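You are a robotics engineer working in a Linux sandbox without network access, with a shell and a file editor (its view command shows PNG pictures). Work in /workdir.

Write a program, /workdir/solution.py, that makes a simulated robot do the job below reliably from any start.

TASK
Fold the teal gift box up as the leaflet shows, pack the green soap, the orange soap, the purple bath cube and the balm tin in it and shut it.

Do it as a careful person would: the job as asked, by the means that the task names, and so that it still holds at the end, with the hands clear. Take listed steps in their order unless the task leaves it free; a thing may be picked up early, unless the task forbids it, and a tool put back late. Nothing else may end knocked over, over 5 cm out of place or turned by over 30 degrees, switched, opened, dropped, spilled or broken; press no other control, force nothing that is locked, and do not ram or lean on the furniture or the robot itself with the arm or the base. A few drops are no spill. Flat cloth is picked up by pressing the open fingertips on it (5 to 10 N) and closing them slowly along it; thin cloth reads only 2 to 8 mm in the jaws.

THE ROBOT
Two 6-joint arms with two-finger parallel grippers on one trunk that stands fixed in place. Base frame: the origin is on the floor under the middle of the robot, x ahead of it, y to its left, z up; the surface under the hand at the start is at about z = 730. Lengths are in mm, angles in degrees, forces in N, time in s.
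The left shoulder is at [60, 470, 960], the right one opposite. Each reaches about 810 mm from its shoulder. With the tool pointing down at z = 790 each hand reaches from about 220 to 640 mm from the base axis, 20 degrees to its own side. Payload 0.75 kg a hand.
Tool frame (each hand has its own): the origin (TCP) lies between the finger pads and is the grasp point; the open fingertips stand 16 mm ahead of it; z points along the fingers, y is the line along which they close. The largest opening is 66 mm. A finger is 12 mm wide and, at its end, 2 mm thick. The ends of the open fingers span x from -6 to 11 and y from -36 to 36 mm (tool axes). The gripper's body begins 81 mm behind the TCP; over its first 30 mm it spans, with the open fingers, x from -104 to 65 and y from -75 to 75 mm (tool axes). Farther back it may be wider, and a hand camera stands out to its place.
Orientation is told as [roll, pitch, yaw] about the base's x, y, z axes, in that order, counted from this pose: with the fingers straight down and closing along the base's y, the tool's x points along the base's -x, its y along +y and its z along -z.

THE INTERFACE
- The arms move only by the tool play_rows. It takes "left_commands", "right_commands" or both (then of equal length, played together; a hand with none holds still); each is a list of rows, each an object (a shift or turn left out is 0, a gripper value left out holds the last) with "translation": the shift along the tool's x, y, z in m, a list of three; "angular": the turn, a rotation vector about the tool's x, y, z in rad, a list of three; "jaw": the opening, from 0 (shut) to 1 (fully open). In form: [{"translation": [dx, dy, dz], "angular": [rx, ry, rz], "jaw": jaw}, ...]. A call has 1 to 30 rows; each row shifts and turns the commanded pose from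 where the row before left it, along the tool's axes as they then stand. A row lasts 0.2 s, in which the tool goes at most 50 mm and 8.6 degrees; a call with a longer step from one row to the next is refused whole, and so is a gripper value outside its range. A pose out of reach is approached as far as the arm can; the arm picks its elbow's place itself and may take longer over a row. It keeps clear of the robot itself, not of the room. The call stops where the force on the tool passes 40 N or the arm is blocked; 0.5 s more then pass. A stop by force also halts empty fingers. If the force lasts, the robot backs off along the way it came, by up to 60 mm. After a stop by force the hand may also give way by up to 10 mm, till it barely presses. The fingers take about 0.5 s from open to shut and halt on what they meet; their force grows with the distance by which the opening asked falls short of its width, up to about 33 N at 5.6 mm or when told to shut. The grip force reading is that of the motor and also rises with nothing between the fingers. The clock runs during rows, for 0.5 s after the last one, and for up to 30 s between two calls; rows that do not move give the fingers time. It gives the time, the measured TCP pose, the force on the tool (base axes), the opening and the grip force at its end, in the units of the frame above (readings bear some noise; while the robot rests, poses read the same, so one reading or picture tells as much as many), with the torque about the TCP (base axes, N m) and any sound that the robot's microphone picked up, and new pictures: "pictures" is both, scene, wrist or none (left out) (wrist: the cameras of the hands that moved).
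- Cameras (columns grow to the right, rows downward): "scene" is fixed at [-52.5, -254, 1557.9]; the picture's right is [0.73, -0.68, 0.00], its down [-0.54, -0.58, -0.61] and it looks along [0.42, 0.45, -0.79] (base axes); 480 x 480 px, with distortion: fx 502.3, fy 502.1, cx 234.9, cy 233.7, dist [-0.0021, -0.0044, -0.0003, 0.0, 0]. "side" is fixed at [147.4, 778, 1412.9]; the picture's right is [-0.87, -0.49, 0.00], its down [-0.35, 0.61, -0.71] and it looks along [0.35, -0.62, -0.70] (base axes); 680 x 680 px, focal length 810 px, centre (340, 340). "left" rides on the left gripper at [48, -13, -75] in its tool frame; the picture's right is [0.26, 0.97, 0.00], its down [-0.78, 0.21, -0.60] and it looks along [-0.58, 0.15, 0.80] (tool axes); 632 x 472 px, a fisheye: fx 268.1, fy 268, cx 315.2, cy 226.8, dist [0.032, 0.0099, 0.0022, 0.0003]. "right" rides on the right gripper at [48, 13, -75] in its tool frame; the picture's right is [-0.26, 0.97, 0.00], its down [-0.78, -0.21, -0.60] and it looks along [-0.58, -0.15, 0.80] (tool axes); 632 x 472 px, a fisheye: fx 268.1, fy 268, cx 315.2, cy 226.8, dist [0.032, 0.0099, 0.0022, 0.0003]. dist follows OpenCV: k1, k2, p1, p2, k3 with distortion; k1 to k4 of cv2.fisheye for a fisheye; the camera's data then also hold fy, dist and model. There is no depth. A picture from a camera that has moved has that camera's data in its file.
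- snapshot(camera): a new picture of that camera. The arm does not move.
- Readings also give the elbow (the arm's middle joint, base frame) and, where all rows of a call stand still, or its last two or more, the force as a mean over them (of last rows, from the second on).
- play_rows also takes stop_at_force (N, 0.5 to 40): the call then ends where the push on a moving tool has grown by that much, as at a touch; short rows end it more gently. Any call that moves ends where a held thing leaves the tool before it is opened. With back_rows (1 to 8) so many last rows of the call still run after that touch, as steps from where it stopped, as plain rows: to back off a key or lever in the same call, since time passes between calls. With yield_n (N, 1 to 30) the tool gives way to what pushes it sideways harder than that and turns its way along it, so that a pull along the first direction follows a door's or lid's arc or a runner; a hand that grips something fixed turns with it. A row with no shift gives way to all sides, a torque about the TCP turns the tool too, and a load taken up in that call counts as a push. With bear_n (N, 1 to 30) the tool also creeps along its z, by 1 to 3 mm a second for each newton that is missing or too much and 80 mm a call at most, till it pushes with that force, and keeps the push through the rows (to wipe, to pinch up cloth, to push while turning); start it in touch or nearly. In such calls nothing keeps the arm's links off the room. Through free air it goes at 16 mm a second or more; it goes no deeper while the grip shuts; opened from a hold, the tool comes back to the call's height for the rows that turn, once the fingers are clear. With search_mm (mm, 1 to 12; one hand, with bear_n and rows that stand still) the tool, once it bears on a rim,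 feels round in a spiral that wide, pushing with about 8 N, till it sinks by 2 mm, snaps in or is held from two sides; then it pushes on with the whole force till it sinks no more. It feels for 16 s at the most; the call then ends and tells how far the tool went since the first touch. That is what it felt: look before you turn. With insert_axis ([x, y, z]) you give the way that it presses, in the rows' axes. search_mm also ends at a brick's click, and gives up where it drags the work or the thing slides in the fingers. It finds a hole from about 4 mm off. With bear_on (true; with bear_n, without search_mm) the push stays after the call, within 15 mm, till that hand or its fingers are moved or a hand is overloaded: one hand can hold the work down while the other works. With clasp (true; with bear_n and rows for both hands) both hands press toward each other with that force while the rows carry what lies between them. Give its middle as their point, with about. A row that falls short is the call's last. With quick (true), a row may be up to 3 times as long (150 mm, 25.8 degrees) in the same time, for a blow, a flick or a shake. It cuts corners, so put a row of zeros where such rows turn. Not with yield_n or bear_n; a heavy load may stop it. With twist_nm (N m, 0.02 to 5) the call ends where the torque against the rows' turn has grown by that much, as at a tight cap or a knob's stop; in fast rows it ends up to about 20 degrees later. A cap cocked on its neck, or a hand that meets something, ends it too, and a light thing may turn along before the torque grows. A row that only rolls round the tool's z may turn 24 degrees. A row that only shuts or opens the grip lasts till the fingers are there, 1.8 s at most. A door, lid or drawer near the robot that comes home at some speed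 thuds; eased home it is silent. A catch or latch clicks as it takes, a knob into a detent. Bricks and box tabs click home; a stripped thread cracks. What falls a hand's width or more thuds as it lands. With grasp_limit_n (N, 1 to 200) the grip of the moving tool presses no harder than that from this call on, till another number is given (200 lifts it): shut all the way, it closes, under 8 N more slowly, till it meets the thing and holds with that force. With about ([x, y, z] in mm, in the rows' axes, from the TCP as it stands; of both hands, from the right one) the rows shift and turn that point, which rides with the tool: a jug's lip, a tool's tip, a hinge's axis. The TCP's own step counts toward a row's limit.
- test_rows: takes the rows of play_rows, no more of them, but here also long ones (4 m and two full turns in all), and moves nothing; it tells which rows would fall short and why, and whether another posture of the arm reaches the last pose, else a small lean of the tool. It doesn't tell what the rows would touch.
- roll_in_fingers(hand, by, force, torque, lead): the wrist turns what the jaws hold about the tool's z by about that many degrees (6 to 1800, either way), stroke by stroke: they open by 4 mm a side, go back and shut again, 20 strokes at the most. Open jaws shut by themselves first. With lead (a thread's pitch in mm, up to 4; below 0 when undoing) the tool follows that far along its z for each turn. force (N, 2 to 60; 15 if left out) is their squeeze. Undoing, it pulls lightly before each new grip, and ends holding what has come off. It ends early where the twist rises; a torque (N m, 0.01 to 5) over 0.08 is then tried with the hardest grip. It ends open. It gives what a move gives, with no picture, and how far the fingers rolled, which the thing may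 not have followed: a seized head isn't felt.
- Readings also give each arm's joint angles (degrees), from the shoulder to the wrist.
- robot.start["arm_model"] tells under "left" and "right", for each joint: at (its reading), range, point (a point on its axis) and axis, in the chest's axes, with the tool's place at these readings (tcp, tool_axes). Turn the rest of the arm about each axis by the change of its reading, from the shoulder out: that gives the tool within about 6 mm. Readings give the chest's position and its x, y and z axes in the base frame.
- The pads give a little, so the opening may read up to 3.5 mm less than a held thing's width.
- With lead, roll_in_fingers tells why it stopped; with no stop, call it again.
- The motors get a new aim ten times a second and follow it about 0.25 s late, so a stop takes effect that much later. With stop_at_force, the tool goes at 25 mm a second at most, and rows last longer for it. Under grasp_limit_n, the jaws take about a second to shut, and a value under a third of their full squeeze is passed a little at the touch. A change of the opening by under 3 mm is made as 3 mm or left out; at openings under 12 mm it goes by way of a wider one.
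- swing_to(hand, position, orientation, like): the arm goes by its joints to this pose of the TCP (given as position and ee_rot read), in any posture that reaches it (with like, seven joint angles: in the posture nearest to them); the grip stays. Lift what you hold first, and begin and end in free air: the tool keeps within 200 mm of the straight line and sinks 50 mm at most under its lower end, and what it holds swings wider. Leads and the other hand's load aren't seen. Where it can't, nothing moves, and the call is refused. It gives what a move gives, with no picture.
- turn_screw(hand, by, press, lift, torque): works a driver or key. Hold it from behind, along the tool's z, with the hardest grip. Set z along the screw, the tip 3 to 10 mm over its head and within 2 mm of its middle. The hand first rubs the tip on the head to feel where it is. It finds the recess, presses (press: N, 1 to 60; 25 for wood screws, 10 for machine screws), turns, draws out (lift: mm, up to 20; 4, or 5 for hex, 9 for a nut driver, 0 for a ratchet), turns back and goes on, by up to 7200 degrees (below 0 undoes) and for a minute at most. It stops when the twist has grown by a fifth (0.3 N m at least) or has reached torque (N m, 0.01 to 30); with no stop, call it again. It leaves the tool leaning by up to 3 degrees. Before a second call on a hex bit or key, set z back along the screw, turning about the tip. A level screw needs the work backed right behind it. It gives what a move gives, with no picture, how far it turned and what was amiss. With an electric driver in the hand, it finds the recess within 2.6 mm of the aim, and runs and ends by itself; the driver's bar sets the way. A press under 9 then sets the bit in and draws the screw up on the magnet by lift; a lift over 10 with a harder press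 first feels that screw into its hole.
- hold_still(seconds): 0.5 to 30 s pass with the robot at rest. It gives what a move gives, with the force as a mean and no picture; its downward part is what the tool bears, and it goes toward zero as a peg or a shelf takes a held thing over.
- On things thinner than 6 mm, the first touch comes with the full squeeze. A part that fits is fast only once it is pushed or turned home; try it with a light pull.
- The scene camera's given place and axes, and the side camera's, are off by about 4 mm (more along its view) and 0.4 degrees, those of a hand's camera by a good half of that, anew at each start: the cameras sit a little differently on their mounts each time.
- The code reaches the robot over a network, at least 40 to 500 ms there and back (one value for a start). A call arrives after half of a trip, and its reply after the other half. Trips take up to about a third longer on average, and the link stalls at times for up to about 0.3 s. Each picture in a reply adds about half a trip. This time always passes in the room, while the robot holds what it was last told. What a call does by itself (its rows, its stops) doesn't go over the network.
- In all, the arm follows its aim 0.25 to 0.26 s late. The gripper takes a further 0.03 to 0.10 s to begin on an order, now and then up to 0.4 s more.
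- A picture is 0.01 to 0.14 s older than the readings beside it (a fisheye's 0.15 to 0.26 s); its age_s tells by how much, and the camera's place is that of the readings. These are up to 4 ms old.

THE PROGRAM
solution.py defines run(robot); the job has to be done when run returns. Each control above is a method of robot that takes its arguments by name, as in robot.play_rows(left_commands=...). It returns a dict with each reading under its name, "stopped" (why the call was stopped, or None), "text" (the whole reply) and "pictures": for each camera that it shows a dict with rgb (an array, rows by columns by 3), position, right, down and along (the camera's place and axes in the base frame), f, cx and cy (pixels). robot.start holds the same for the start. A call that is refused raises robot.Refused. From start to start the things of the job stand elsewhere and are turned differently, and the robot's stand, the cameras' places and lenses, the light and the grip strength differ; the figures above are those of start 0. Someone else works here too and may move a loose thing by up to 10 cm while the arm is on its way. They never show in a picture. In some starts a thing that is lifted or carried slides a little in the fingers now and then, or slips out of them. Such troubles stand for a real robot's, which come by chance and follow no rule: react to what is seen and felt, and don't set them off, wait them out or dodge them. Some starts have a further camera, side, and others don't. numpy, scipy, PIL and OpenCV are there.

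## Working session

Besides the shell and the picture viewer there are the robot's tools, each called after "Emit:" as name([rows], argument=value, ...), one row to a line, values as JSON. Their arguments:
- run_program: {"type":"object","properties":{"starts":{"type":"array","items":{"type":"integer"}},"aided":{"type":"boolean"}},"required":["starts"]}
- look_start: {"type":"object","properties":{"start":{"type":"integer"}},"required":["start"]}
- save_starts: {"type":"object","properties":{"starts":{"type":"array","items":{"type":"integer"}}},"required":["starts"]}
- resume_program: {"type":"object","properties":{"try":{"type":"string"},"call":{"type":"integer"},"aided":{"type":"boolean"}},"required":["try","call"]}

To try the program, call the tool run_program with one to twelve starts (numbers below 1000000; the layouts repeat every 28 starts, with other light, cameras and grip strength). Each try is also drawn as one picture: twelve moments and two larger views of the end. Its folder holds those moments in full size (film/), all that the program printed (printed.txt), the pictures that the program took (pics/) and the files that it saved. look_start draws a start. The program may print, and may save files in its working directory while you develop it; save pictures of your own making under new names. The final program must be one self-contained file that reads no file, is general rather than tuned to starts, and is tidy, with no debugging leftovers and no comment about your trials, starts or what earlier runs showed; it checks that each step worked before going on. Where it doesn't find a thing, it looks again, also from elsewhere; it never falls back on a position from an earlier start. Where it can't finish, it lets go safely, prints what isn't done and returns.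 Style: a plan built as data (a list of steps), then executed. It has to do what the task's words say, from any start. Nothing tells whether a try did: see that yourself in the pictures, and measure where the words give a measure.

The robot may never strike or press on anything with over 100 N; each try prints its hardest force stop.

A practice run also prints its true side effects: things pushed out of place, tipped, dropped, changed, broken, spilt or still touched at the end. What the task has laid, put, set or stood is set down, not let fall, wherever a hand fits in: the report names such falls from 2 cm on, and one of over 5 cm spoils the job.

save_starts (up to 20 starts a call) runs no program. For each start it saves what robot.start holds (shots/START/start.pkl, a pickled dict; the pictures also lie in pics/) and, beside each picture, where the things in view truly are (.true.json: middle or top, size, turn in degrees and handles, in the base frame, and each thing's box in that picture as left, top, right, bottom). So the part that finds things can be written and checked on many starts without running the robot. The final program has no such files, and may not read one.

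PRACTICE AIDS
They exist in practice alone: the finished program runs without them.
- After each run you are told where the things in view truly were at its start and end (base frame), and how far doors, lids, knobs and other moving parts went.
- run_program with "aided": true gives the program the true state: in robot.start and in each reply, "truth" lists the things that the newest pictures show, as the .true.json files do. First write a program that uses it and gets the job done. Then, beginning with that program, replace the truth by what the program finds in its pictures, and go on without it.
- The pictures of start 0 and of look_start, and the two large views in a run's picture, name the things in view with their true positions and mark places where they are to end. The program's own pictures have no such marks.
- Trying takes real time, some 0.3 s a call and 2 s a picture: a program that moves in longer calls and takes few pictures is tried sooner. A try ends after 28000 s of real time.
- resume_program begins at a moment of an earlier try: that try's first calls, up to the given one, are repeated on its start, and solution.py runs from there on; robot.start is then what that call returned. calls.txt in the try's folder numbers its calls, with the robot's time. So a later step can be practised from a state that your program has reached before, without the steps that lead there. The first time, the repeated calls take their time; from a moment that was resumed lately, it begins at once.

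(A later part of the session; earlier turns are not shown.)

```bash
    """Takes the hand to pose() and looks from there; a box that isn't as expected is searched for first."""
    rig.world.loosen(1.5, 0.5)
    rig.travel(hand, pose(), height, jaw)
    if not rig.look(hand) and hand == LEFT and not rig.arms[RIGHT].push.any():
        rig.world.loosen(6, 2)
        inspect(rig, height=max(165.0, height))
        rig.travel(hand, pose(), height, jaw)
        rig.look(hand)


def hold(rig, hand, place, press, above=30.0, height=100.0):
    """Holds the box down with the shut fingertips at a place in its frame."""
    world = rig.world
    approach(rig, hand, lambda: world.box() @ shift(z=above) @ place, OPEN, height)
    rig.stay(hand, jaw=0, hold=0, grasp_limit_n=200)
    rig.settle(hand, lambda: world.box() @ shift(z=8) @ place)
    rig.move(hand, world.box() @ place, step=4, push=-press * Z, hold=2)


def grip_card(rig, hand, force=200):
    rig.stay(hand, jaw=0, hold=0 if force > 30 else 3, grasp_limit_n=force)
    if rig.arms[hand].width > 5:
        raise Failed("the jaws didn't shut on the card")


def pinch(rig, panel, flip, pitch=0.0):
    """Straddles a raised panel, scoops it upright and grips it; gives the grip's pose in the crease's frame."""
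    world, length = rig.world, LENGTH[panel]

    def straddle():
        """The panel's free edge, the fingertips' height, and the inner fingertip's place and the opening."""
        _, out, top = polar(length, max(world.angle(panel), 12))
        low = max(3.0, top - 21 + 1.5 * (54 - length) / 2)
        foot = out * low / top
        opening = np.clip(abs(out - foot) + 14, 24, OPEN)
        return top, low, (out + foot - opening) / 2, opening

    def above():
        top, _, inner, opening = straddle()
        return world.crease(panel) @ over(inner, top + 25, flip, pitch, 0, opening)

    def around():
        _, low, inner, opening = straddle()
        return world.crease(panel) @ over(inner, low, flip, pitch, 0, opening)

    approach(rig, LEFT, above, straddle()[3])
    rig.move(LEFT, above(), jaw=straddle()[3], grasp_limit_n=200)
    rig.settle(LEFT, around, look=world.angle(panel) < 60)
    crease, angle, depth = world.crease(panel), max(world.angle(panel), 12), straddle()[0] - straddle()[1]
    poses, jaws = [], []
    for a in [angle] * 2 + list(steps(angle, 85, 6)) if angle < 80 else []:
        _, out, top = polar(length, a)
        gap = depth * cos(a) / sin(a)
        poses.append(crease @ over(out - gap, top - depth, flip, pitch, 0, gap))
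        jaws.append(max(0.0, gap - 3))
    grip = over(0, length - depth, flip, pitch)
    rig.follow(LEFT, poses + [crease @ grip] * 2, jaw=jaws + [0, 0])
    grip_card(rig, LEFT)
    return grip


def crowding(rig, points, places):
    """By how many mm points of the box's frame come too near to other things, with the box at each of the places."""
    flat = (points[:, :2] @ (1, 1j)) * np.exp(1j * np.radians(places[..., 2:])) + (places[..., :2] @ (1, 1j))[..., None]
    cells = (np.stack([flat.real, flat.imag], -1) - GRID[0, 0]) / CELL
    room = sample(rig.clearance, cells[..., ::-1].clip(0, vec(*rig.clearance.shape[::-1]) - 1))
    room = np.where(points[:, 2] > 10, np.minimum(room, flat.real - 170), room)
    return np.maximum(0, 14 - room.min(-1))


def footprint(rig):
    return edge_points(placed_panels(np.eye(4), rig.world.x[ANGLES]))[::6]


def better_place(rig, station):
    """Where the box should be moved for a kind of work, or None if it lies well enough."""
    best, xs, ys, needed = STATIONS[station]
    points = np.vstack([footprint(rig), [(x, y, 0) for x, y in needed]])
    places = np.array([(x, y, 0) for x in np.linspace(xs[0] + 12, xs[1] - 10, 4) for y in np.arange(ys[0] + 10, ys[1] - 5, 5)])
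    crowded = crowding(rig, points, places)
    choice = (6 * crowded + norm(places[:, :2] - best)).argmin()
    now = rig.world.x[BOX]
    inside = xs[0] < now[0] < xs[1] and ys[0] < now[1] < ys[1] and abs(wrap(now[2])) < 6
    near = station != "packing" or norm(now - places[choice]) < 14
    return None if inside and near and crowding(rig, points, now[None])[0] < crowded[choice] + 9 else places[choice]


def free_way(rig, goal, handle):
    """Poses that take the box to a place past the other things, with its point handle well within the arm's reach."""
    start, middle = rig.world.x[BOX], 48j
    share, ways, detours = np.linspace(0, 1, 41), [], []
    first, last = (place[0] + 1j * place[1] + middle * np.exp(1j * np.radians(place[2])) for place in (start, goal))
    spin = wrap(goal[2] - start[2])
    for spin in [spin] + [spin - 360 * np.sign(spin)] * int(abs(spin) > 140):
        for timing in ((0, 1), (0.3, 1), (0, 0.7), (0.3, 0.7)):
            yaw = start[2] + np.interp(share, timing, (0, spin))
            for bow in (x + 1j * y for x in range(-120, 121, 20) for y in range(-120, 121, 30)):
                centre = first + (last - first) * share + bow * np.minimum(1, 1.3 * sin(180 * share))
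                centre = centre - middle * np.exp(1j * np.radians(yaw))
                ways.append(np.stack([centre.real, centre.imag, yaw], 1))
                detours.append(abs(bow) + 10 * (timing != (0, 1)))
    ways = np.array(ways)
    crowded = crowding(rig, footprint(rig), ways[:, ::2])
    hand = ways[..., :2] @ (1, 1j) + (handle[:2] @ (1, 1j)) * np.exp(1j * np.radians(ways[..., 2]))
    strain = np.maximum(abs(hand - rig.arms[LEFT].chain.shoulder[:2] @ (1, 1j)) - 560, 280 - hand.real).clip(0)
    way = ways[(crowded.max(1) + 2 * crowded.mean(1) + strain.max(1) + 0.03 * np.array(detours)).argmin()]
    progress = np.r_[0, np.cumsum(norm(np.diff(way, axis=0) * (1, 1, 3)) + 1e-6)]
    return [lying(*(np.interp(done, progress, part) for part in way.T)) for done in steps(0, progress[-1], 12)]


def carry(rig, goal):
    """Takes the box by a raised side and slides it toward a place."""
    world = rig.world
    side = SIDES[0] if world.angle(SIDES[0]) > 60 else max(SIDES, key=world.angle)
    way, crease = free_way(rig, goal, CREASE[INDEX[side]][:3, 3]), CREASE[INDEX[side]]
    ends = {flip: rig.reach(LEFT, [pose @ crease @ over(0, 33, flip) for pose in [world.box()] + way]) for flip in (0, 180)}
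    flip = max(ends, key=lambda flip: len(ends[flip]) - 0.001 * abs(ends[flip][-1][5]) if ends[flip] else -1)
    before = world.angle(side)
    grip = crease @ pinch(rig, side, flip)
    way = [shift(z=1.5) @ pose @ grip for pose in free_way(rig, goal, crease[:3, 3])]
    rig.play(LEFT, rig.reach(LEFT, way, rig.arms[LEFT].aim), hold=1)
    world.put(rig.tip(LEFT) @ inverse(grip), 7, 3)
    world.expect(side, max(before, 48), 8 if before < 70 else 2)
    rig.release(LEFT, OPEN if before < 70 else 26)
    rig.withdraw(LEFT)


def make_room(rig, station, y=0.0):
    """Brings the box to where a kind of work can be done, unless it is there."""
    for _ in range(4):
        goal = better_place(rig, station)
        if goal is None:
            return
        carry(rig, goal)
        inspect(rig, y)
    raise Failed("the box doesn't stay where it is put")


def slide(rig, goal):
    """Drags the flat blank toward a place with the fingertips pressed on it."""
    world, place = rig.world, tool(0, 0, CARD / 2, -rig.world.x[2])
    hold(rig, LEFT, place, 9)
    move = vec(*goal, 0) - vec(*world.x[:2], 0)
    rig.move(LEFT, shift(*move * min(1, 60 / norm(move))) @ rig.goal(LEFT), step=12, push=-9 * Z, hold=1)
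    world.put(rig.tip(LEFT) @ inverse(place), 9, 3)
    rig.withdraw(LEFT)


def survey(rig):
    """Finds the blank, learns the left arm's errors from it and maps what else stands on the table."""
    world = rig.world
    for hand in HANDS:
        park(rig, hand, 200)
    views = rig.fixed_views()
    seen, place = find_blank(views)
    if seen < 0.6:
        hover(rig, LEFT, vec(400, 220), 270)
        seen, place = find_blank(views + [rig.view(LEFT)])
    if seen < 0.5:
        raise Failed("the blank isn't found")
    world.put(lying(*place), 0, 0)
    items = [find_item(views, item)[1] for item in ITEMS]
    for offset, height, yaw, lean in (((0, 40), 170, 0, 0), ((-20, 0), 120, 80, 15), ((20, 90), 120, -80, -15)):
        hover(rig, LEFT, apply(world.box(), (*offset, 0))[:2], height, yaw, lean)
        views.append(rig.look(LEFT) or inspect(rig))
    rig.clearance = map_clearance(views, world.box(), items)


def acquaint_right(rig):
    """Learns the right arm's errors from a few looks at the box."""
    park(rig, LEFT)
    for place in (tool(0, -260, 170, 90, -10, -20), tool(-60, -250, 120, 45, -10, -25), tool(-40, -220, 100, 0, -15, -25)):
        rig.travel(RIGHT, rig.world.box() @ place, 150, jaw=OPEN)
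        rig.look(RIGHT)
E
cat > src/h_folding.py <<'E'
LIFTED = 17.0  # From this angle on a finger gets behind a panel.
FRONT = ("front wall", "wall top", "inner wall")


def spring_back(angle):
    """Where a crease comes to rest after it has been held at an angle."""
    return 0.59 * angle - 2


def lever_stance(rig, panel, overbend=None):
    """How the jaws take a panel for levering: its crease, the free edge, the inner tip's distance, the opening and the rolls."""
    world, length = rig.world, LENGTH[panel]
    crease, angle = world.crease(panel), world.angle(panel)
    if panel == "inner wall":
        crease, angle = world.box() @ CREASE[INDEX[panel]], angle + 1.1 * world.angle("wall top")
    _, out, top = polar(length, np.clip(angle, 0, 90))
    play = 4.5 if top < 2 else 6.0
    back = min(OPEN - out - play, 10 if top < 2 else 30)
    rolls = np.arange(15, 37.0 if angle > 35 else 47.0)
    reached = 90 + rolls + np.degrees(np.arcsin(back * cos(rolls) / length))
    roll = rolls[np.abs(reached - (overbend or 180)).argmin()]
    return crease, top, back, back + out + play, np.clip(0.6 * top - 2.7, -1.5, 2.5), roll


def lever_poses(rig, panel, flip, pitch, overbend=None):
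    crease, _, back, opening, _, roll = lever_stance(rig, panel, overbend)
    return [crease @ over(-back, CARD / 2, flip, pitch, r, opening) for r in np.linspace(0, roll, 5)]


def lever(rig, panel, overbend=None):
    """Raises a panel with one fingertip planted inside its crease and the other behind its free edge.

    The jaws roll over the planted tip. Given an angle to overbend to, they then shut on the panel.
    """
    world, length = rig.world, LENGTH[panel]
    flip, pitch = rig.easiest(LEFT, LEANS, lambda lean: lever_poses(rig, panel, *lean, overbend))

    def hovering(height):
        crease, top, back, opening, tilt, _ = lever_stance(rig, panel, overbend)
        return crease @ over(-back, 6 if height is None else top + height, flip, pitch, tilt, opening)

    approach(rig, LEFT, lambda: hovering(25), lever_stance(rig, panel)[3])
    rig.move(LEFT, hovering(25), jaw=lever_stance(rig, panel)[3], grasp_limit_n=200)
    rig.settle(LEFT, lambda: hovering(None), 1.3, look=True)
    crease, top, back, opening, tilt, roll = lever_stance(rig, panel, overbend)
    flat, inner = top < 2, 1 if flip else -1

    def planted(width, r, z=CARD / 2):
        return crease @ over(-back, z, flip, pitch, r, width)

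    landing = dict(push=-14 * Z, finger=0 if flat else inner * opening / 2)
    rig.move(LEFT, planted(opening, tilt), step=2, hold=1, jaw=opening, **landing)
    if flat:
        rig.stay(LEFT, jaw=length + back - 4, hold=0, grasp_limit_n=18, **landing)
    rolls = np.r_[tilt, steps(tilt, roll, 4)]
    contact = max(top - opening * sin(tilt), 1) + back * sin(rolls)
    gaps = np.maximum(np.sqrt((length ** 2 - contact ** 2).clip(0)) + back * cos(rolls), back / cos(roll) + 5)
    world.loosen(7, 2.5)
    world.expect(panel, max(world.angle(panel), 12) + 8, 14)
    rig.follow(LEFT, list(map(planted, gaps, rolls)), jaw=gaps - (12 if top < 15 else 3),
               push=-14 * Z, finger=inner * gaps[-1] / 2, grasp_limit_n=8)
    width = gaps[-1]
    if overbend and contact[-1] > 0.72 * length:
        wedge = 90 - roll - np.degrees(np.arcsin(back * cos(roll) / length))
        widths = steps(width, back * sin(wedge) / sin(wedge + roll) + CARD, 4)
        width = widths[-1]
        world.expect(panel, spring_back(180 - wedge), 8)
        rig.follow(LEFT, [planted(w, roll) for w in widths], jaw=np.r_[widths[:-1], 0],
                   push=-12 * Z, finger=inner * width / 2, grasp_limit_n=20, hold=2)
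        rig.wait(5)
    widths = steps(width, OPEN, 14)
    easing = [planted(w, roll - 10 * (k + 1) / len(widths), 6) for k, w in enumerate(widths)]
    rig.follow(LEFT, [planted(width, roll, 3), planted(width, roll, 5)] + easing, jaw=[None, None, *widths], grasp_limit_n=200)
    rig.release(LEFT, OPEN)
    rig.move(LEFT, crease @ over(-back - 5, length + 20, flip, pitch, roll / 2, OPEN))


def bend(rig, panel, angle):
    """Pinches a raised panel and holds it overbent for a while."""
    world = rig.world
    flip, pitch = rig.easiest(LEFT, LEANS, lambda lean: [
        world.crease(panel) @ pose for pose in [over(30, 5, *lean)] +
        [turn(X, a) @ over(0, 32, *lean) for a in np.linspace(0, angle - 90, 6)]])
    before = world.angle(panel)
    grip, crease = pinch(rig, panel, flip, pitch), world.crease(panel)
    world.loosen(7, 2.5)
    world.expect(panel, max(before, spring_back(angle)), 10)
    rig.follow(LEFT, [crease @ turn(X, a) @ grip for a in steps(0, angle - 90, 5)], push=-2 * Z, hold=1)
    rig.wait(5)
    rig.follow(LEFT, [crease @ turn(X, a) @ grip for a in steps(angle - 90, 2, 8)])
    rig.release(LEFT, 24 if angle > 130 else OPEN)
    rig.withdraw(LEFT)


def lift_a_side(rig):
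    """Levers up whichever side is better reached, so that the blank can be taken by it."""
    efforts = {}
    for side in SIDES:
        outside = apply(CREASE[INDEX[side]], [(0, LENGTH[side] + 8, 0)])
        efforts[side] = (min(cost + rig.effort(LEFT, lever_poses(rig, side, *lean)) for lean, cost in LEANS.items())
                         + 20 * crowding(rig, outside, rig.world.x[None, BOX])[0] - 5 * rig.world.angle(side))
    side = min(efforts, key=efforts.get)
    if np.isfinite(efforts[side]):
        lever(rig, side)
    else:
        slide(rig, STATIONS["sides"][0])
    inspect(rig)


def stand_up(rig, panel, rest, station):
    """One stroke toward leaving a panel standing at about the angle rest."""
    y = 0.8 * min(CREASE[INDEX[panel]][1, 3], 170)
    make_room(rig, station, y)
    angle, needed = rig.world.angle(panel), (rest + 2) / 0.59
    if angle < LIFTED:
        lever(rig, panel)
    elif angle < 68:
        bend(rig, panel, min(needed, 147))
    else:
        lever(rig, panel, needed + 4)
    inspect(rig, y)


def turn_ear(rig, ear):
    """Pinches an ear from above and swings it in, well past square."""
    world, side, hinge = rig.world, PANELS[ear][0], CREASE[INDEX[ear]]
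    right, back = np.sign(hinge[:2, 3])

    def at(angle, depth=20.0, level=True):
        grip = frame([right * back * Y, -back * Z * -1, -right * X], (right * (143.5 - depth), back * 90.2, 0))
        pose, foot = world.panels()[INDEX[side]] @ turn(hinge[:3, 0], angle, hinge[:3, 3]) @ grip, world.crease(side)
        tilted = turn(foot[:3, 0], 84 - world.angle(side), foot[:3, 3]) @ pose
        return tilted if level else frame(tilted[:3, :3].T, pose[:3, 3])

    approach(rig, LEFT, lambda: at(world.angle(ear), -25, False), 26)
    start = world.angle(ear)
    rig.move(LEFT, at(start, -5, False))
    rig.settle(LEFT, lambda: at(start, level=False))
    grip_card(rig, LEFT)
    world.expect(ear, 75, 25)
    world.doubt(3, side)
    world.loosen(2.5, 1.5)
    rig.follow(LEFT, [at(a) for a in steps(start, 152, 7)], hold=1)
    rig.wait(5)
    rig.follow(LEFT, [at(a) for a in steps(152, 88, 8)])
    rig.release(LEFT, 22)
    rig.move(LEFT, at(88, -30))
    world.expect(ear, 86, 12)


def turn_ears(rig, ears, x):
    """Swings ears in while the right hand holds the blank down by its inner wall, at x."""
    world = rig.world
    make_room(rig, "ears")
    if world.looks[RIGHT] < 3:
        acquaint_right(rig)
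    places = {lean: tool(x, -161, CARD / 2, 0, -9, -lean) for lean in (31, 36, 41, 46)}
    lean = rig.easiest(RIGHT, {lean: 4 * lean for lean in places}, lambda lean: [world.box() @ places[lean]])
    hold(rig, RIGHT, places[lean], 13, height=70)
    for ear in ears:
        if world.angle(ear) < 76:
            turn_ear(rig, ear)
    inspect(rig)
    rig.withdraw(RIGHT, height=70)


def at_front(rig, u, z, roll, lean=4.0, opening=0.0):
    """The right hand at the front wall, rolled toward its shoulder; its outer fingertip is u inside the crease, z over it."""
    return rig.world.box() @ tool(-25, u - 59.6, z, 0, lean, -roll) @ shift(y=opening / 2)


def hold_base(rig):
    hold(rig, LEFT, tool(0, 25, CARD / 2, 90, 0, 26), 11, above=75, height=120)


def start_front(rig):
    """Lifts the front wall part way by the inner wall, while the left hand holds the base."""
    world = rig.world

    def at(angle, out=33.0):
        slope = 55 + 0.12 * angle
        _, y, z = polar(53.9, angle) + polar(4.9, angle + 3) + polar(out, slope)
        return at_front(rig, -y, z, 90 - slope, 2)

    hold_base(rig)
    start = world.angle("front wall")
    approach(rig, RIGHT, lambda: at(start, 90), 64)
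    rig.move(RIGHT, at(start, 55))
    rig.settle(RIGHT, lambda: at(start), 2.5)
    grip_card(rig, RIGHT)
    world.expect("front wall", 18, 9)
    world.expect("wall top", 3, 2)
    world.expect("inner wall", max(world.angle("inner wall"), 22), 9)
    world.loosen(4, 1.5)
    rig.follow(RIGHT, [at(a) for a in steps(start, 55, 7)], push=3 * Z, hold=1)
    rig.wait(4)
    rig.follow(RIGHT, [at(a) for a in steps(55, 30, 8)])
    rig.release(RIGHT, 30)
    rig.move(RIGHT, at(30, 80), jaw=OPEN)
    rig.withdraw(LEFT, height=130)
    park(rig, RIGHT)


def curl(rig):
    """Overbends the inner wall toward the base, so that it stays about square to the front wall."""
    world = rig.world

    def at(slope, flip, depth=22.0):
        wall = np.interp(slope, (105, 135), (world.angle("front wall"), 2))
        _, y, z = polar(53.9, wall) + polar(4.9, wall + 8) + polar(53 - depth, slope)
        return world.crease("front wall") @ over(y, z, flip, 0, max(slope, 70) - 90)

    def slope():
        return sum(map(world.angle, FRONT))

    flip = rig.easiest(LEFT, {0: 0, 180: 0}, lambda flip: [at(a, flip) for a in (70, 90, 115, 145)])
    approach(rig, LEFT, lambda: at(slope(), flip, -20), 44, 120)
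    rig.settle(LEFT, lambda: at(slope(), flip))
    grip_card(rig, LEFT)
    there, back = steps(slope(), 145, 5), steps(145, 110, 6)
    world.expect("inner wall", 72, 12)
    world.doubt(6, "front wall")
    world.loosen(6, 2.5)
    rig.follow(LEFT, [at(a, flip) for a in there], push=-Z, hold=1)
    rig.wait(5)
    rig.follow(LEFT, [at(a, flip) for a in back])
    rig.release(LEFT, 22)
    rig.follow(LEFT, line(rig.goal(LEFT), at(110, flip, -25)))
    rig.withdraw(LEFT, height=140)


def roll_over(rig):
    """The right hand pushes the front wall up, reaches over it and draws the inner wall down against it."""
    world, inward, wide, upright = rig.world, rig.world.box()[:3, 1], 50.0, 77.0

    def upper(u, z, opening=0.0):
        roll = np.interp(z, (8, 24), (32, 44))
        return at_front(rig, u - opening * cos(roll), z - opening * sin(roll), roll, 4, opening)

    def ridge(angle):
        return -58 * cos(angle), 58 * sin(angle)

    def outside(z, angle):
        return -z * cos(angle) / sin(angle) - CARD / 2

    def drawing(slope):
        """The outer finger rests on the front wall and the upper one on the inner wall, which is at this slope."""
        angle, out = np.interp(slope, (-60, -10), (86, upright)), np.interp(slope, (-70, -30, 0, 30), (31, 32, 35, 42))
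        roll, lean = np.interp(slope, (-70, -30, 0), (20, 34, 44)), np.interp(slope, (-70, 0), (-20, 4))
        u, z = ridge(angle) + (polar(out, slope) + polar(2, slope + 90))[1:]
        low = 25.0
        for _ in range(4):
            opening = (u - outside(low, angle)) / cos(roll)
            low = z - opening * sin(roll)
        return at_front(rig, outside(low, angle), low, roll, lean, opening), opening

    hold_base(rig)
    approach(rig, RIGHT, lambda: upper(-110, 70), OPEN, 110)
    rig.stay(RIGHT, jaw=0, hold=0, grasp_limit_n=200)
    start = min(world.angle("front wall"), upright - 10)
    u, low = ridge(start)[0], max(ridge(start)[1] - 12, 8)
    rig.move(RIGHT, upper(u - 40, low + 20))
    rig.settle(RIGHT, lambda: upper(u - 22, low))
    for panel, angle, spread in zip(FRONT, (60, 15, 85), (25, 12, 20)):
        world.expect(panel, angle, spread)
    angles = steps(start, upright - 5, 4)
    widths = [np.clip(1.6 * (a - 38), 0, wide) * (a > 45.5) for a in angles]
    rig.move(RIGHT, upper(u - 4, low), step=6)
    rig.follow(RIGHT, [upper(ridge(a)[0] - 1, max(low, ridge(a)[1] - 10), w) for a, w in zip(angles, widths)],
               jaw=widths, push=inward)
    rig.follow(RIGHT, [upper(u, z, wide) for u, z in ((-19, 52), (-19, 60), (-19, 68), (-14, 75), (-6, 80), (3, 83))],
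               jaw=wide, hold=1)
    rig.move(RIGHT, at_front(rig, outside(46, upright), 46, 44, 4, wide), step=5, push=inward, hold=1)
    for slopes in np.array_split(steps(30, -68, 5), 4):
        poses, widths = zip(*map(drawing, slopes))
        rig.follow(RIGHT, poses, jaw=widths, push=-2 * Z, hold=1)
    rig.stay(RIGHT, jaw=0, hold=2)
    rig.withdraw(LEFT)
    if not 3 < rig.arms[RIGHT].width < 10:
        raise Failed("the inner wall wasn't caught")
    pull = np.clip(world.x[1] - 150, 0, 70)
    while pull > 0 and crowding(rig, vec(*[(x, -60 - pull, 0) for x in range(-90, 91, 30)]), world.x[None, BOX])[0] > 8:
        pull -= 5
    rig.move(RIGHT, shift(*-pull * inward) @ rig.goal(RIGHT), step=8, push=-2 * Z, hold=1)
    world.put(shift(*-pull * inward) @ world.box(), 5, 2)
    rig.move(RIGHT, clamp(rig, -20), swing=3, push=-3 * Z, hold=2)


def clamp(rig, lean, z=24.0, opening=6.0):
    """The right hand astride the rolled wall, as upright as its reach allows."""
    def at(roll):
        return at_front(rig, 2.25 - opening / 2, z, roll, lean, opening)

    return at(rig.easiest(RIGHT, {roll: 12 * roll for roll in range(3, 25, 3)}, lambda roll: [at(roll)]))


def clamp_again(rig):
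    """Takes the rolled wall between the right fingers from above."""
    approach(rig, RIGHT, lambda: shift(*10 * rig.world.box()[:3, 1]) @ clamp(rig, -20, 85, 50), 50)
    rig.settle(RIGHT, lambda: shift(*14 * rig.world.box()[:3, 1]) @ clamp(rig, -20, 24, 50))
    rig.move(RIGHT, clamp(rig, -20), step=5, jaw=0, hold=3)


def press_tabs(rig):
    """With the inner wall held in lightly, one left fingertip presses the wall's top until the tabs click home."""
    world, clicks = rig.world, rig.clicks
    for panel, angle in zip(FRONT, (90, 55, 125)):
        world.expect(panel, angle, 2)
    for panel in NAMES[1:5]:
        world.expect(panel, 89, 1)
    rig.stay(RIGHT, jaw=12, hold=1)
    rig.move(RIGHT, turn(world.box()[:3, 1], -11, rig.goal(RIGHT)[:3, 3]) @ rig.goal(RIGHT), swing=3)
    rig.stay(RIGHT, jaw=0, hold=4, grasp_limit_n=5, push=-Z)
    place = tool(72, -56, 54, 90, 8, 18) @ shift(y=-34)
    world.loosen(4, 2)
    approach(rig, LEFT, lambda: world.box() @ shift(10, 30, 40) @ place, OPEN, 150)
    rig.settle(LEFT, lambda: world.box() @ shift(z=12) @ place, 1.3)
    for force in (8, 14, 20, 25, 28):
        rig.move(LEFT, world.box() @ place, push=-force * Z, finger=34, hold=4)
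        if rig.clicks > clicks:
            break
    rig.release(RIGHT, 24)
    rig.move(LEFT, shift(z=5) @ rig.tip(LEFT), step=3)
    rig.move(LEFT, shift(0, 40, 50) @ rig.goal(LEFT))
    rig.withdraw(RIGHT)
    world.loosen(5, 2)
    for panel, angle, spread in zip(FRONT, (75, 35, 100), (20, 12, 15)):
        world.expect(panel, *((90, 0.5) if rig.clicks else (angle, spread)))
    park(rig, RIGHT)


def fold_front(rig):
    """One stroke toward a front wall that is up, rolled over and locked."""
    wall, top, inner = map(rig.world.angle, FRONT)
    if wall + top + inner < LIFTED + 1:
        park(rig, RIGHT)
        lever(rig, "inner wall")
    elif wall > 75:
        clamp_again(rig)
        press_tabs(rig)
    else:
        make_room(rig, "front")
        if wall < 13:
            start_front(rig)
        elif top + inner < 62:
            curl(rig)
        else:
            rig.clicks = 0
            roll_over(rig)
            press_tabs(rig)
    inspect(rig, -10)


def hold_front(rig):
    """The right hand holds the box down by the top of its front wall."""
    places = {(yaw, lean): tool(-70, -56.5, 54.5, yaw, lean, -47) for yaw in (167, 180, 193) for lean in (3, 10)}
    choice = rig.easiest(RIGHT, dict.fromkeys(places, 0), lambda option: [rig.world.box() @ shift(z=z) @ places[option] for z in (30, 0)])
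    hold(rig, RIGHT, places[choice], 10)


def raise_back(rig):
    """Swings the back wall and the lid upright by a wing; they stay about half way up."""
    world = rig.world

    def at(angle, out=0.0):
        return world.box() @ turn(X, angle, 59.6 * Y) @ tool(87.3, 183, 30, 90, 0, 42 + angle / 9) @ shift(z=-out)

    make_room(rig, "packing")
    park(rig, LEFT)
    hold_front(rig)
    start = world.angle("back wall")
    approach(rig, LEFT, lambda: at(start, 50), 40, 110 + 2 * start)
    rig.settle(LEFT, lambda: at(start, 22))
    rig.move(LEFT, at(start), step=8, hold=1)
    grip_card(rig, LEFT, 12)
    world.expect("back wall", 36, 14)
    world.doubt(2, "lid", "right lid wing")
    world.loosen(3, 1.5)
    rig.follow(LEFT, [at(a) for a in steps(start, 89, 5)], hold=1)
    rig.wait(4)
    rig.follow(LEFT, [at(a) for a in steps(89, 48, 6)])
    rig.release(LEFT, 26)
    rig.move(LEFT, at(48, 55))
    rig.withdraw(RIGHT)
    inspect(rig, 70, 200)


def shut_lid(rig):
    """Pushes the lid over from behind, folds its flap under between the fingers and presses it in."""
    world, x, span = rig.world, 58.0, 45.0

    def behind(angle):
        """The shut tips on the lid's back, with the lid at this angle from the table."""
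        point = (vec(x, 59.6, 0) + polar(53.9, min(angle, 90)) + polar(np.interp(angle, (50, 80, 140), (105, 90, 67)), angle)
                 + polar(np.interp(angle, (40, 90, 140), (14, 3, 1)), angle - 90))
        return world.box() @ tool(*point, 0, 0, np.interp(angle, (90, 140), (50, 44)))

    def astride(lid, roll, opening):
        """The rear fingertip on the lid, span from its end; the jaws rolled forward from the lid's plane."""
        point = vec(x, 59.6, 53.9) + polar(LENGTH["lid"] - span, 90 + lid) + polar(CARD / 2, lid)
        return world.box() @ shift(*point) @ turn(X, lid + roll - 90) @ shift(y=-opening / 2) @ DOWN

    def folding(flap):
        """Roll and opening that put the front fingertip on the flap at this angle."""
        _, along, under = span * Y + CARD / 2 * Z + polar(27, flap) + polar(CARD / 2, flap - 90)
        return np.degrees(np.arctan2(under, along)), np.hypot(along, under)

    park(rig, LEFT, 220)
    hold_front(rig)
    start = min(world.angle("back wall") + world.angle("lid"), 135)
    rig.travel(LEFT, shift(*world.box()[:3, :3] @ (35 * Y + polar(14, start - 90))) @ behind(start), 220, jaw=0)
    rig.move(LEFT, behind(start), step=10)
    world.expect("back wall", 80, 20)
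    world.expect("lid", 45, 25)
    world.loosen(4, 2)
    rig.follow(LEFT, [behind(a) for a in steps(start, 140, 5)], hold=1)
    widths = [14, 28, 42, 56, OPEN]
    rig.follow(LEFT, [astride(50, -4, w) for w in widths], jaw=widths, hold=1)
    rolls, widths = zip((2, OPEN), (8, OPEN), (14, OPEN), *map(folding, steps(50, 112, 8)))
    rig.follow(LEFT, [astride(50, r, w) for r, w in zip(rolls, widths)], jaw=widths, hold=1)
    holder = rig.goal(RIGHT)
    rig.follow(RIGHT, [shift(*world.box()[:3, :3] @ way) @ holder for way in ((0, 0, 1), (0, -5, 2), (0, -11, 1), (0, -11, -10))])
    roll, width = rolls[-1], widths[-1]
    rig.follow(LEFT, [astride(lid, roll, width) for lid in steps(50, 71, 3)], hold=1)
    rig.follow(LEFT, [astride(71, r, width + 12) for r in steps(roll, -4, 6)], jaw=width + 12, hold=1)
    rig.move(RIGHT, rig.goal(RIGHT) @ shift(z=-50))
    park(rig, RIGHT)
    rig.follow(LEFT, [astride(lid, -4, width + 12) for lid in steps(71, 90, 4)], hold=2)
    world.expect("back wall", 89, 3)
    world.expect("lid", 85, 15)
    world.expect("lid flap", 85, 10)
    rig.withdraw(LEFT, height=170)
    rig.wait(3)
    inspect(rig, -40, 200)
E
cat > src/i_packing.py <<'E'
# Where each item goes in the box, and how far the hand may lean over the front wall there.
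SLOTS = {"purple bath cube": (-38, 32, 42), "balm tin": (38, 32, 42), "green soap": (-38, -19, 24), "orange soap": (38, -19, 24)}


def rim(item):
    """Points round an item's top face and their outward normals, as complex numbers."""
    length, width = ITEMS[item]
    if item == "balm tin":
        normals = np.exp(2j * np.pi * np.arange(24) / 24)
        return normals * width / 2, normals
    shares = np.linspace(-0.8, 0.8, 6)
    points = np.r_[length / 2 + 0.5j * width * shares, length / 2 * shares + 0.5j * width]
    normals = np.repeat([1, 1j], 6)
    return np.r_[points, -points], np.r_[normals, -normals]


def fit_item(views, item, near, floor, reach=30):
    """Place and turn of an item near a point, from its colour and the edges of its top, and how well it fits."""
    half, (points, normals) = reach + 45, rim(item)
    grid = near + np.stack(np.meshgrid(*[np.arange(-half, half + 1.0)] * 2), -1)
    colours, slopes = [], []
    for view in views:
        colours.append(cv2.GaussianBlur(from_above(view, likeness(view[0], item), floor + ITEM_HEIGHT * 0.6, grid), (0, 0), 2))
        rgb = np.dstack([from_above(view, np.log(view[0].rgb[..., k] + 20), floor + ITEM_HEIGHT, grid) for k in range(3)])
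        rgb = cv2.GaussianBlur(rgb, (0, 0), 1.0)
        slopes.append(np.dstack([cv2.Sobel(rgb, -1, 1, 0), cv2.Sobel(rgb, -1, 0, 1)]) / 8)
    colour, moves, best = np.mean(colours, 0), np.arange(-reach, reach + 1), (-1.0, None)

    def shifted(image, point):
        return image[np.ix_(half + round(point.imag) + moves, half + round(point.real) + moves)]

    for yaw in range(0, 1 if item == "balm tin" else 90 if item == "purple bath cube" else 180, 3):
        score = 0
        for point, normal in zip(points * np.exp(1j * np.radians(yaw)), normals * np.exp(1j * np.radians(yaw))):
            score = score + shifted(colour, 0.65 * point) - shifted(colour, point + 7 * normal)
            for slope in slopes:
                part = shifted(slope, point)
                score = score + np.tanh(norm(part[..., :3] * normal.real + part[..., 3:] * normal.imag) / 0.12) / len(slopes)
        if score.max() / len(points) > best[0]:
            row, column = np.unravel_index(score.argmax(), score.shape)
            best = (score.max() / len(points), vec(near[0] + moves[column], near[1] + moves[row], yaw))
    return best


def item_grip(turned, lean):
    """In an item's frame, on its underside: jaws across its width, leaning about their closing line."""
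    return turn(Z, turned) @ shift(-8 * sin(lean), 0, 2 + 4.8 * sin(abs(lean))) @ turn(Y, lean) @ DOWN


def plan_transfer(rig, item, place, hands):
    """The hand and its poses for taking an item at a place and for setting it down in its slot."""
    x, y, most = SLOTS[item]
    turns = range(0, 360, {"balm tin": 30, "purple bath cube": 90}.get(item, 180))
    best = (np.inf,)
    for hand in hands:
        for lean in np.arange(0, most + 1, 6.0):
            for side in (1, -1):
                setting = rig.world.box() @ shift(x, y, CARD / 2) @ item_grip(-90 * side, side * lean)
                cost = 6 * lean + rig.effort(hand, [shift(z=70) @ setting, setting])
                for turned in turns if cost < best[0] else ():
                    taking = lying(*place) @ item_grip(turned, side * lean)
                    total = cost + rig.effort(hand, [shift(z=70) @ taking, taking])
                    if total < best[0]:
                        best = (total, hand, item_grip(turned, side * lean), shift(x, y, CARD / 2) @ item_grip(-90 * side, side * lean))
    if len(best) == 1:
        raise Failed(f"neither arm can take the {item} to the box")
    return best[1:]


def locate(rig, item):
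    """Finds an item on the table, from the fixed cameras and from the right hand."""
    views = rig.fixed_views()
    clear, point = find_item(views, item)
    for spot in (point if clear > 0.12 else vec(400, -120), vec(380, -250), vec(360, 0)):
        hover(rig, RIGHT, spot + (-70, 0), 170)
        views.append(rig.view(RIGHT))
        _, point = find_item(views, item)
        fit, place = fit_item(views[-1:], item, point, TABLE + BOARD)
        if fit > 0.75:
            return place, views[-1]
    raise Failed(f"the {item} isn't found")


def pack(rig, item):
    """Takes an item, sets it down in its slot and looks whether it lies there."""
    world, width = rig.world, ITEMS[item][1]
    park(rig, LEFT, 220)
    place, first = locate(rig, item)
    hand, grip, setting = plan_transfer(rig, item, place, HANDS)
    arm, height = rig.arms[hand], 100 if hand == RIGHT else 220
    if hand == LEFT:
        park(rig, RIGHT)
    rig.travel(hand, shift(z=60) @ lying(*place) @ grip, height, jaw=OPEN)
    fit, found = fit_item([rig.view(hand)], item, place[:2], TABLE + BOARD, 14)
    if fit < 0.75:
        raise Failed(f"the {item} isn't where it was")
    period = {"balm tin": 1, "purple bath cube": 90}.get(item, 180)
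    found[2] = place[2] + (found[2] - place[2] + period / 2) % period - period / 2
    taking = lying(*found) @ grip
    rig.move(hand, shift(z=35) @ taking, jaw=width + 20, grasp_limit_n=200)
    rig.settle(hand, lambda: shift(z=14) @ taking)
    rig.move(hand, shift(z=1) @ taking, step=4, hold=2)
    rig.stay(hand, jaw=0, hold=5, grasp_limit_n=10)
    if abs(arm.width - width + 1) > 4.5:
        raise Failed(f"the {item} isn't in the jaws")
    rig.travel(hand, world.box() @ shift(z=66) @ setting, 72)
    if arm.width < width - 8:
        raise Failed(f"the {item} has slipped out")
    rig.settle(hand, lambda: world.box() @ shift(z=24) @ setting)
    rig.move(hand, world.box() @ setting, step=4, hold=2)
    rig.release(hand, width + 13)
    rig.move(hand, shift(z=75) @ rig.goal(hand), step=15)
    rig.release(hand, OPEN)
    world.loosen(3, 1)
    view = rig.look(hand) or rig.view(hand)
    slot = apply(world.box(), (*SLOTS[item][:2], 0))[:2]
    fit, found = fit_item([view], item, slot, TABLE + CARD, 14)
    if fit > 0.6:
        rig.packed.add(item)
E
cat > src/z_plan.py <<'E'
def at_least(angle, *panels):
    return lambda rig: all(rig.world.angle(panel) >= angle for panel in panels)


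def build_plan():
    """The steps in their order: what each is, its stroke with arguments, its check, and how many strokes it may take."""
    ears, last_ear = ("right back ear", "right front ear", "left back ear"), ("left front ear",)
    return [
        ("find the blank", survey, (), lambda rig: rig.clearance is not None, 2),
        ("lift a side", lift_a_side, (), lambda rig: max(map(rig.world.angle, SIDES)) >= LIFTED, 8),
        *((f"stand up the {side}", stand_up, (side, 86, "sides"), at_least(81, side), 9) for side in SIDES),
        ("turn in three ears", turn_ears, (ears, -55), at_least(76, *ears), 4),
        ("turn in the last ear", turn_ears, (last_ear, 74), at_least(76, *last_ear), 4),
        ("roll the front wall over and lock it", fold_front, (), lambda rig: rig.clicks and rig.world.angle("wall top") > 80, 14),
        *((f"stand up the {wing}", stand_up, (wing, 91, "wings"), at_least(86.5, wing), 10)
          for wing in ("right lid wing", "left lid wing")),
        ("stand up the lid flap", stand_up, ("lid flap", 55, "wings"), at_least(43, "lid flap"), 8),
        ("raise the back wall", raise_back, (), at_least(25, "back wall"), 3),
        *((f"pack the {item}", pack, (item,), lambda rig, item=item: item in rig.packed, 5) for item in SLOTS),
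        ("shut the lid", shut_lid, (), at_least(82, "lid", "back wall"), 4),
    ]


def let_go(rig):
    """Opens any jaws that are down at the work and lifts them clear."""
    for hand, arm in rig.arms.items():
        if rig.tip(hand)[2, 3] < TABLE + 160:
            arm.forget()
            rig.stay(hand, jaw=min(OPEN, arm.width + 18), hold=2, grasp_limit_n=200)
            rig.withdraw(hand, 25, 160)


def carry_out(rig, name, stroke, arguments, done, tries):
    """Repeats a step's stroke until its check holds; tells whether it does."""
    for _ in range(tries):
        if done(rig):
            return True
        try:
            stroke(rig, *arguments)
        except (Failed, rig.robot.Refused) as trouble:
            print(f"{name}: {trouble}")
            let_go(rig)
            if rig.clearance is not None:
                rig.world.loosen(8, 3)
                park(rig, RIGHT)
                inspect(rig, 30, 200)
    return done(rig)


def execute(rig, plan):
    for number, step in enumerate(plan):
        try:
            finished = carry_out(rig, *step)
        except (Failed, rig.robot.Refused) as trouble:
            print(f"{step[0]}: {trouble}")
            finished = False
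        if not finished:
            let_go(rig)
            print("Not done:", "; ".join(name for name, *_ in plan[number:]))
            return
    print("The box is folded, packed and shut.")


def run(robot):
    execute(Rig(robot), build_plan())
E
python3 - <<'E'
import numpy as np
for sx in(1,-1):
  for sy in(1,-1): print(sx,sy,np.cross((-sx,0,0),(0,sx*sy,0)))
E
```

```text
1 1 [ 0  0 -1]
1 -1 [0 0 1]
-1 1 [ 0  0 -1]
-1 -1 [0 0 1]
```

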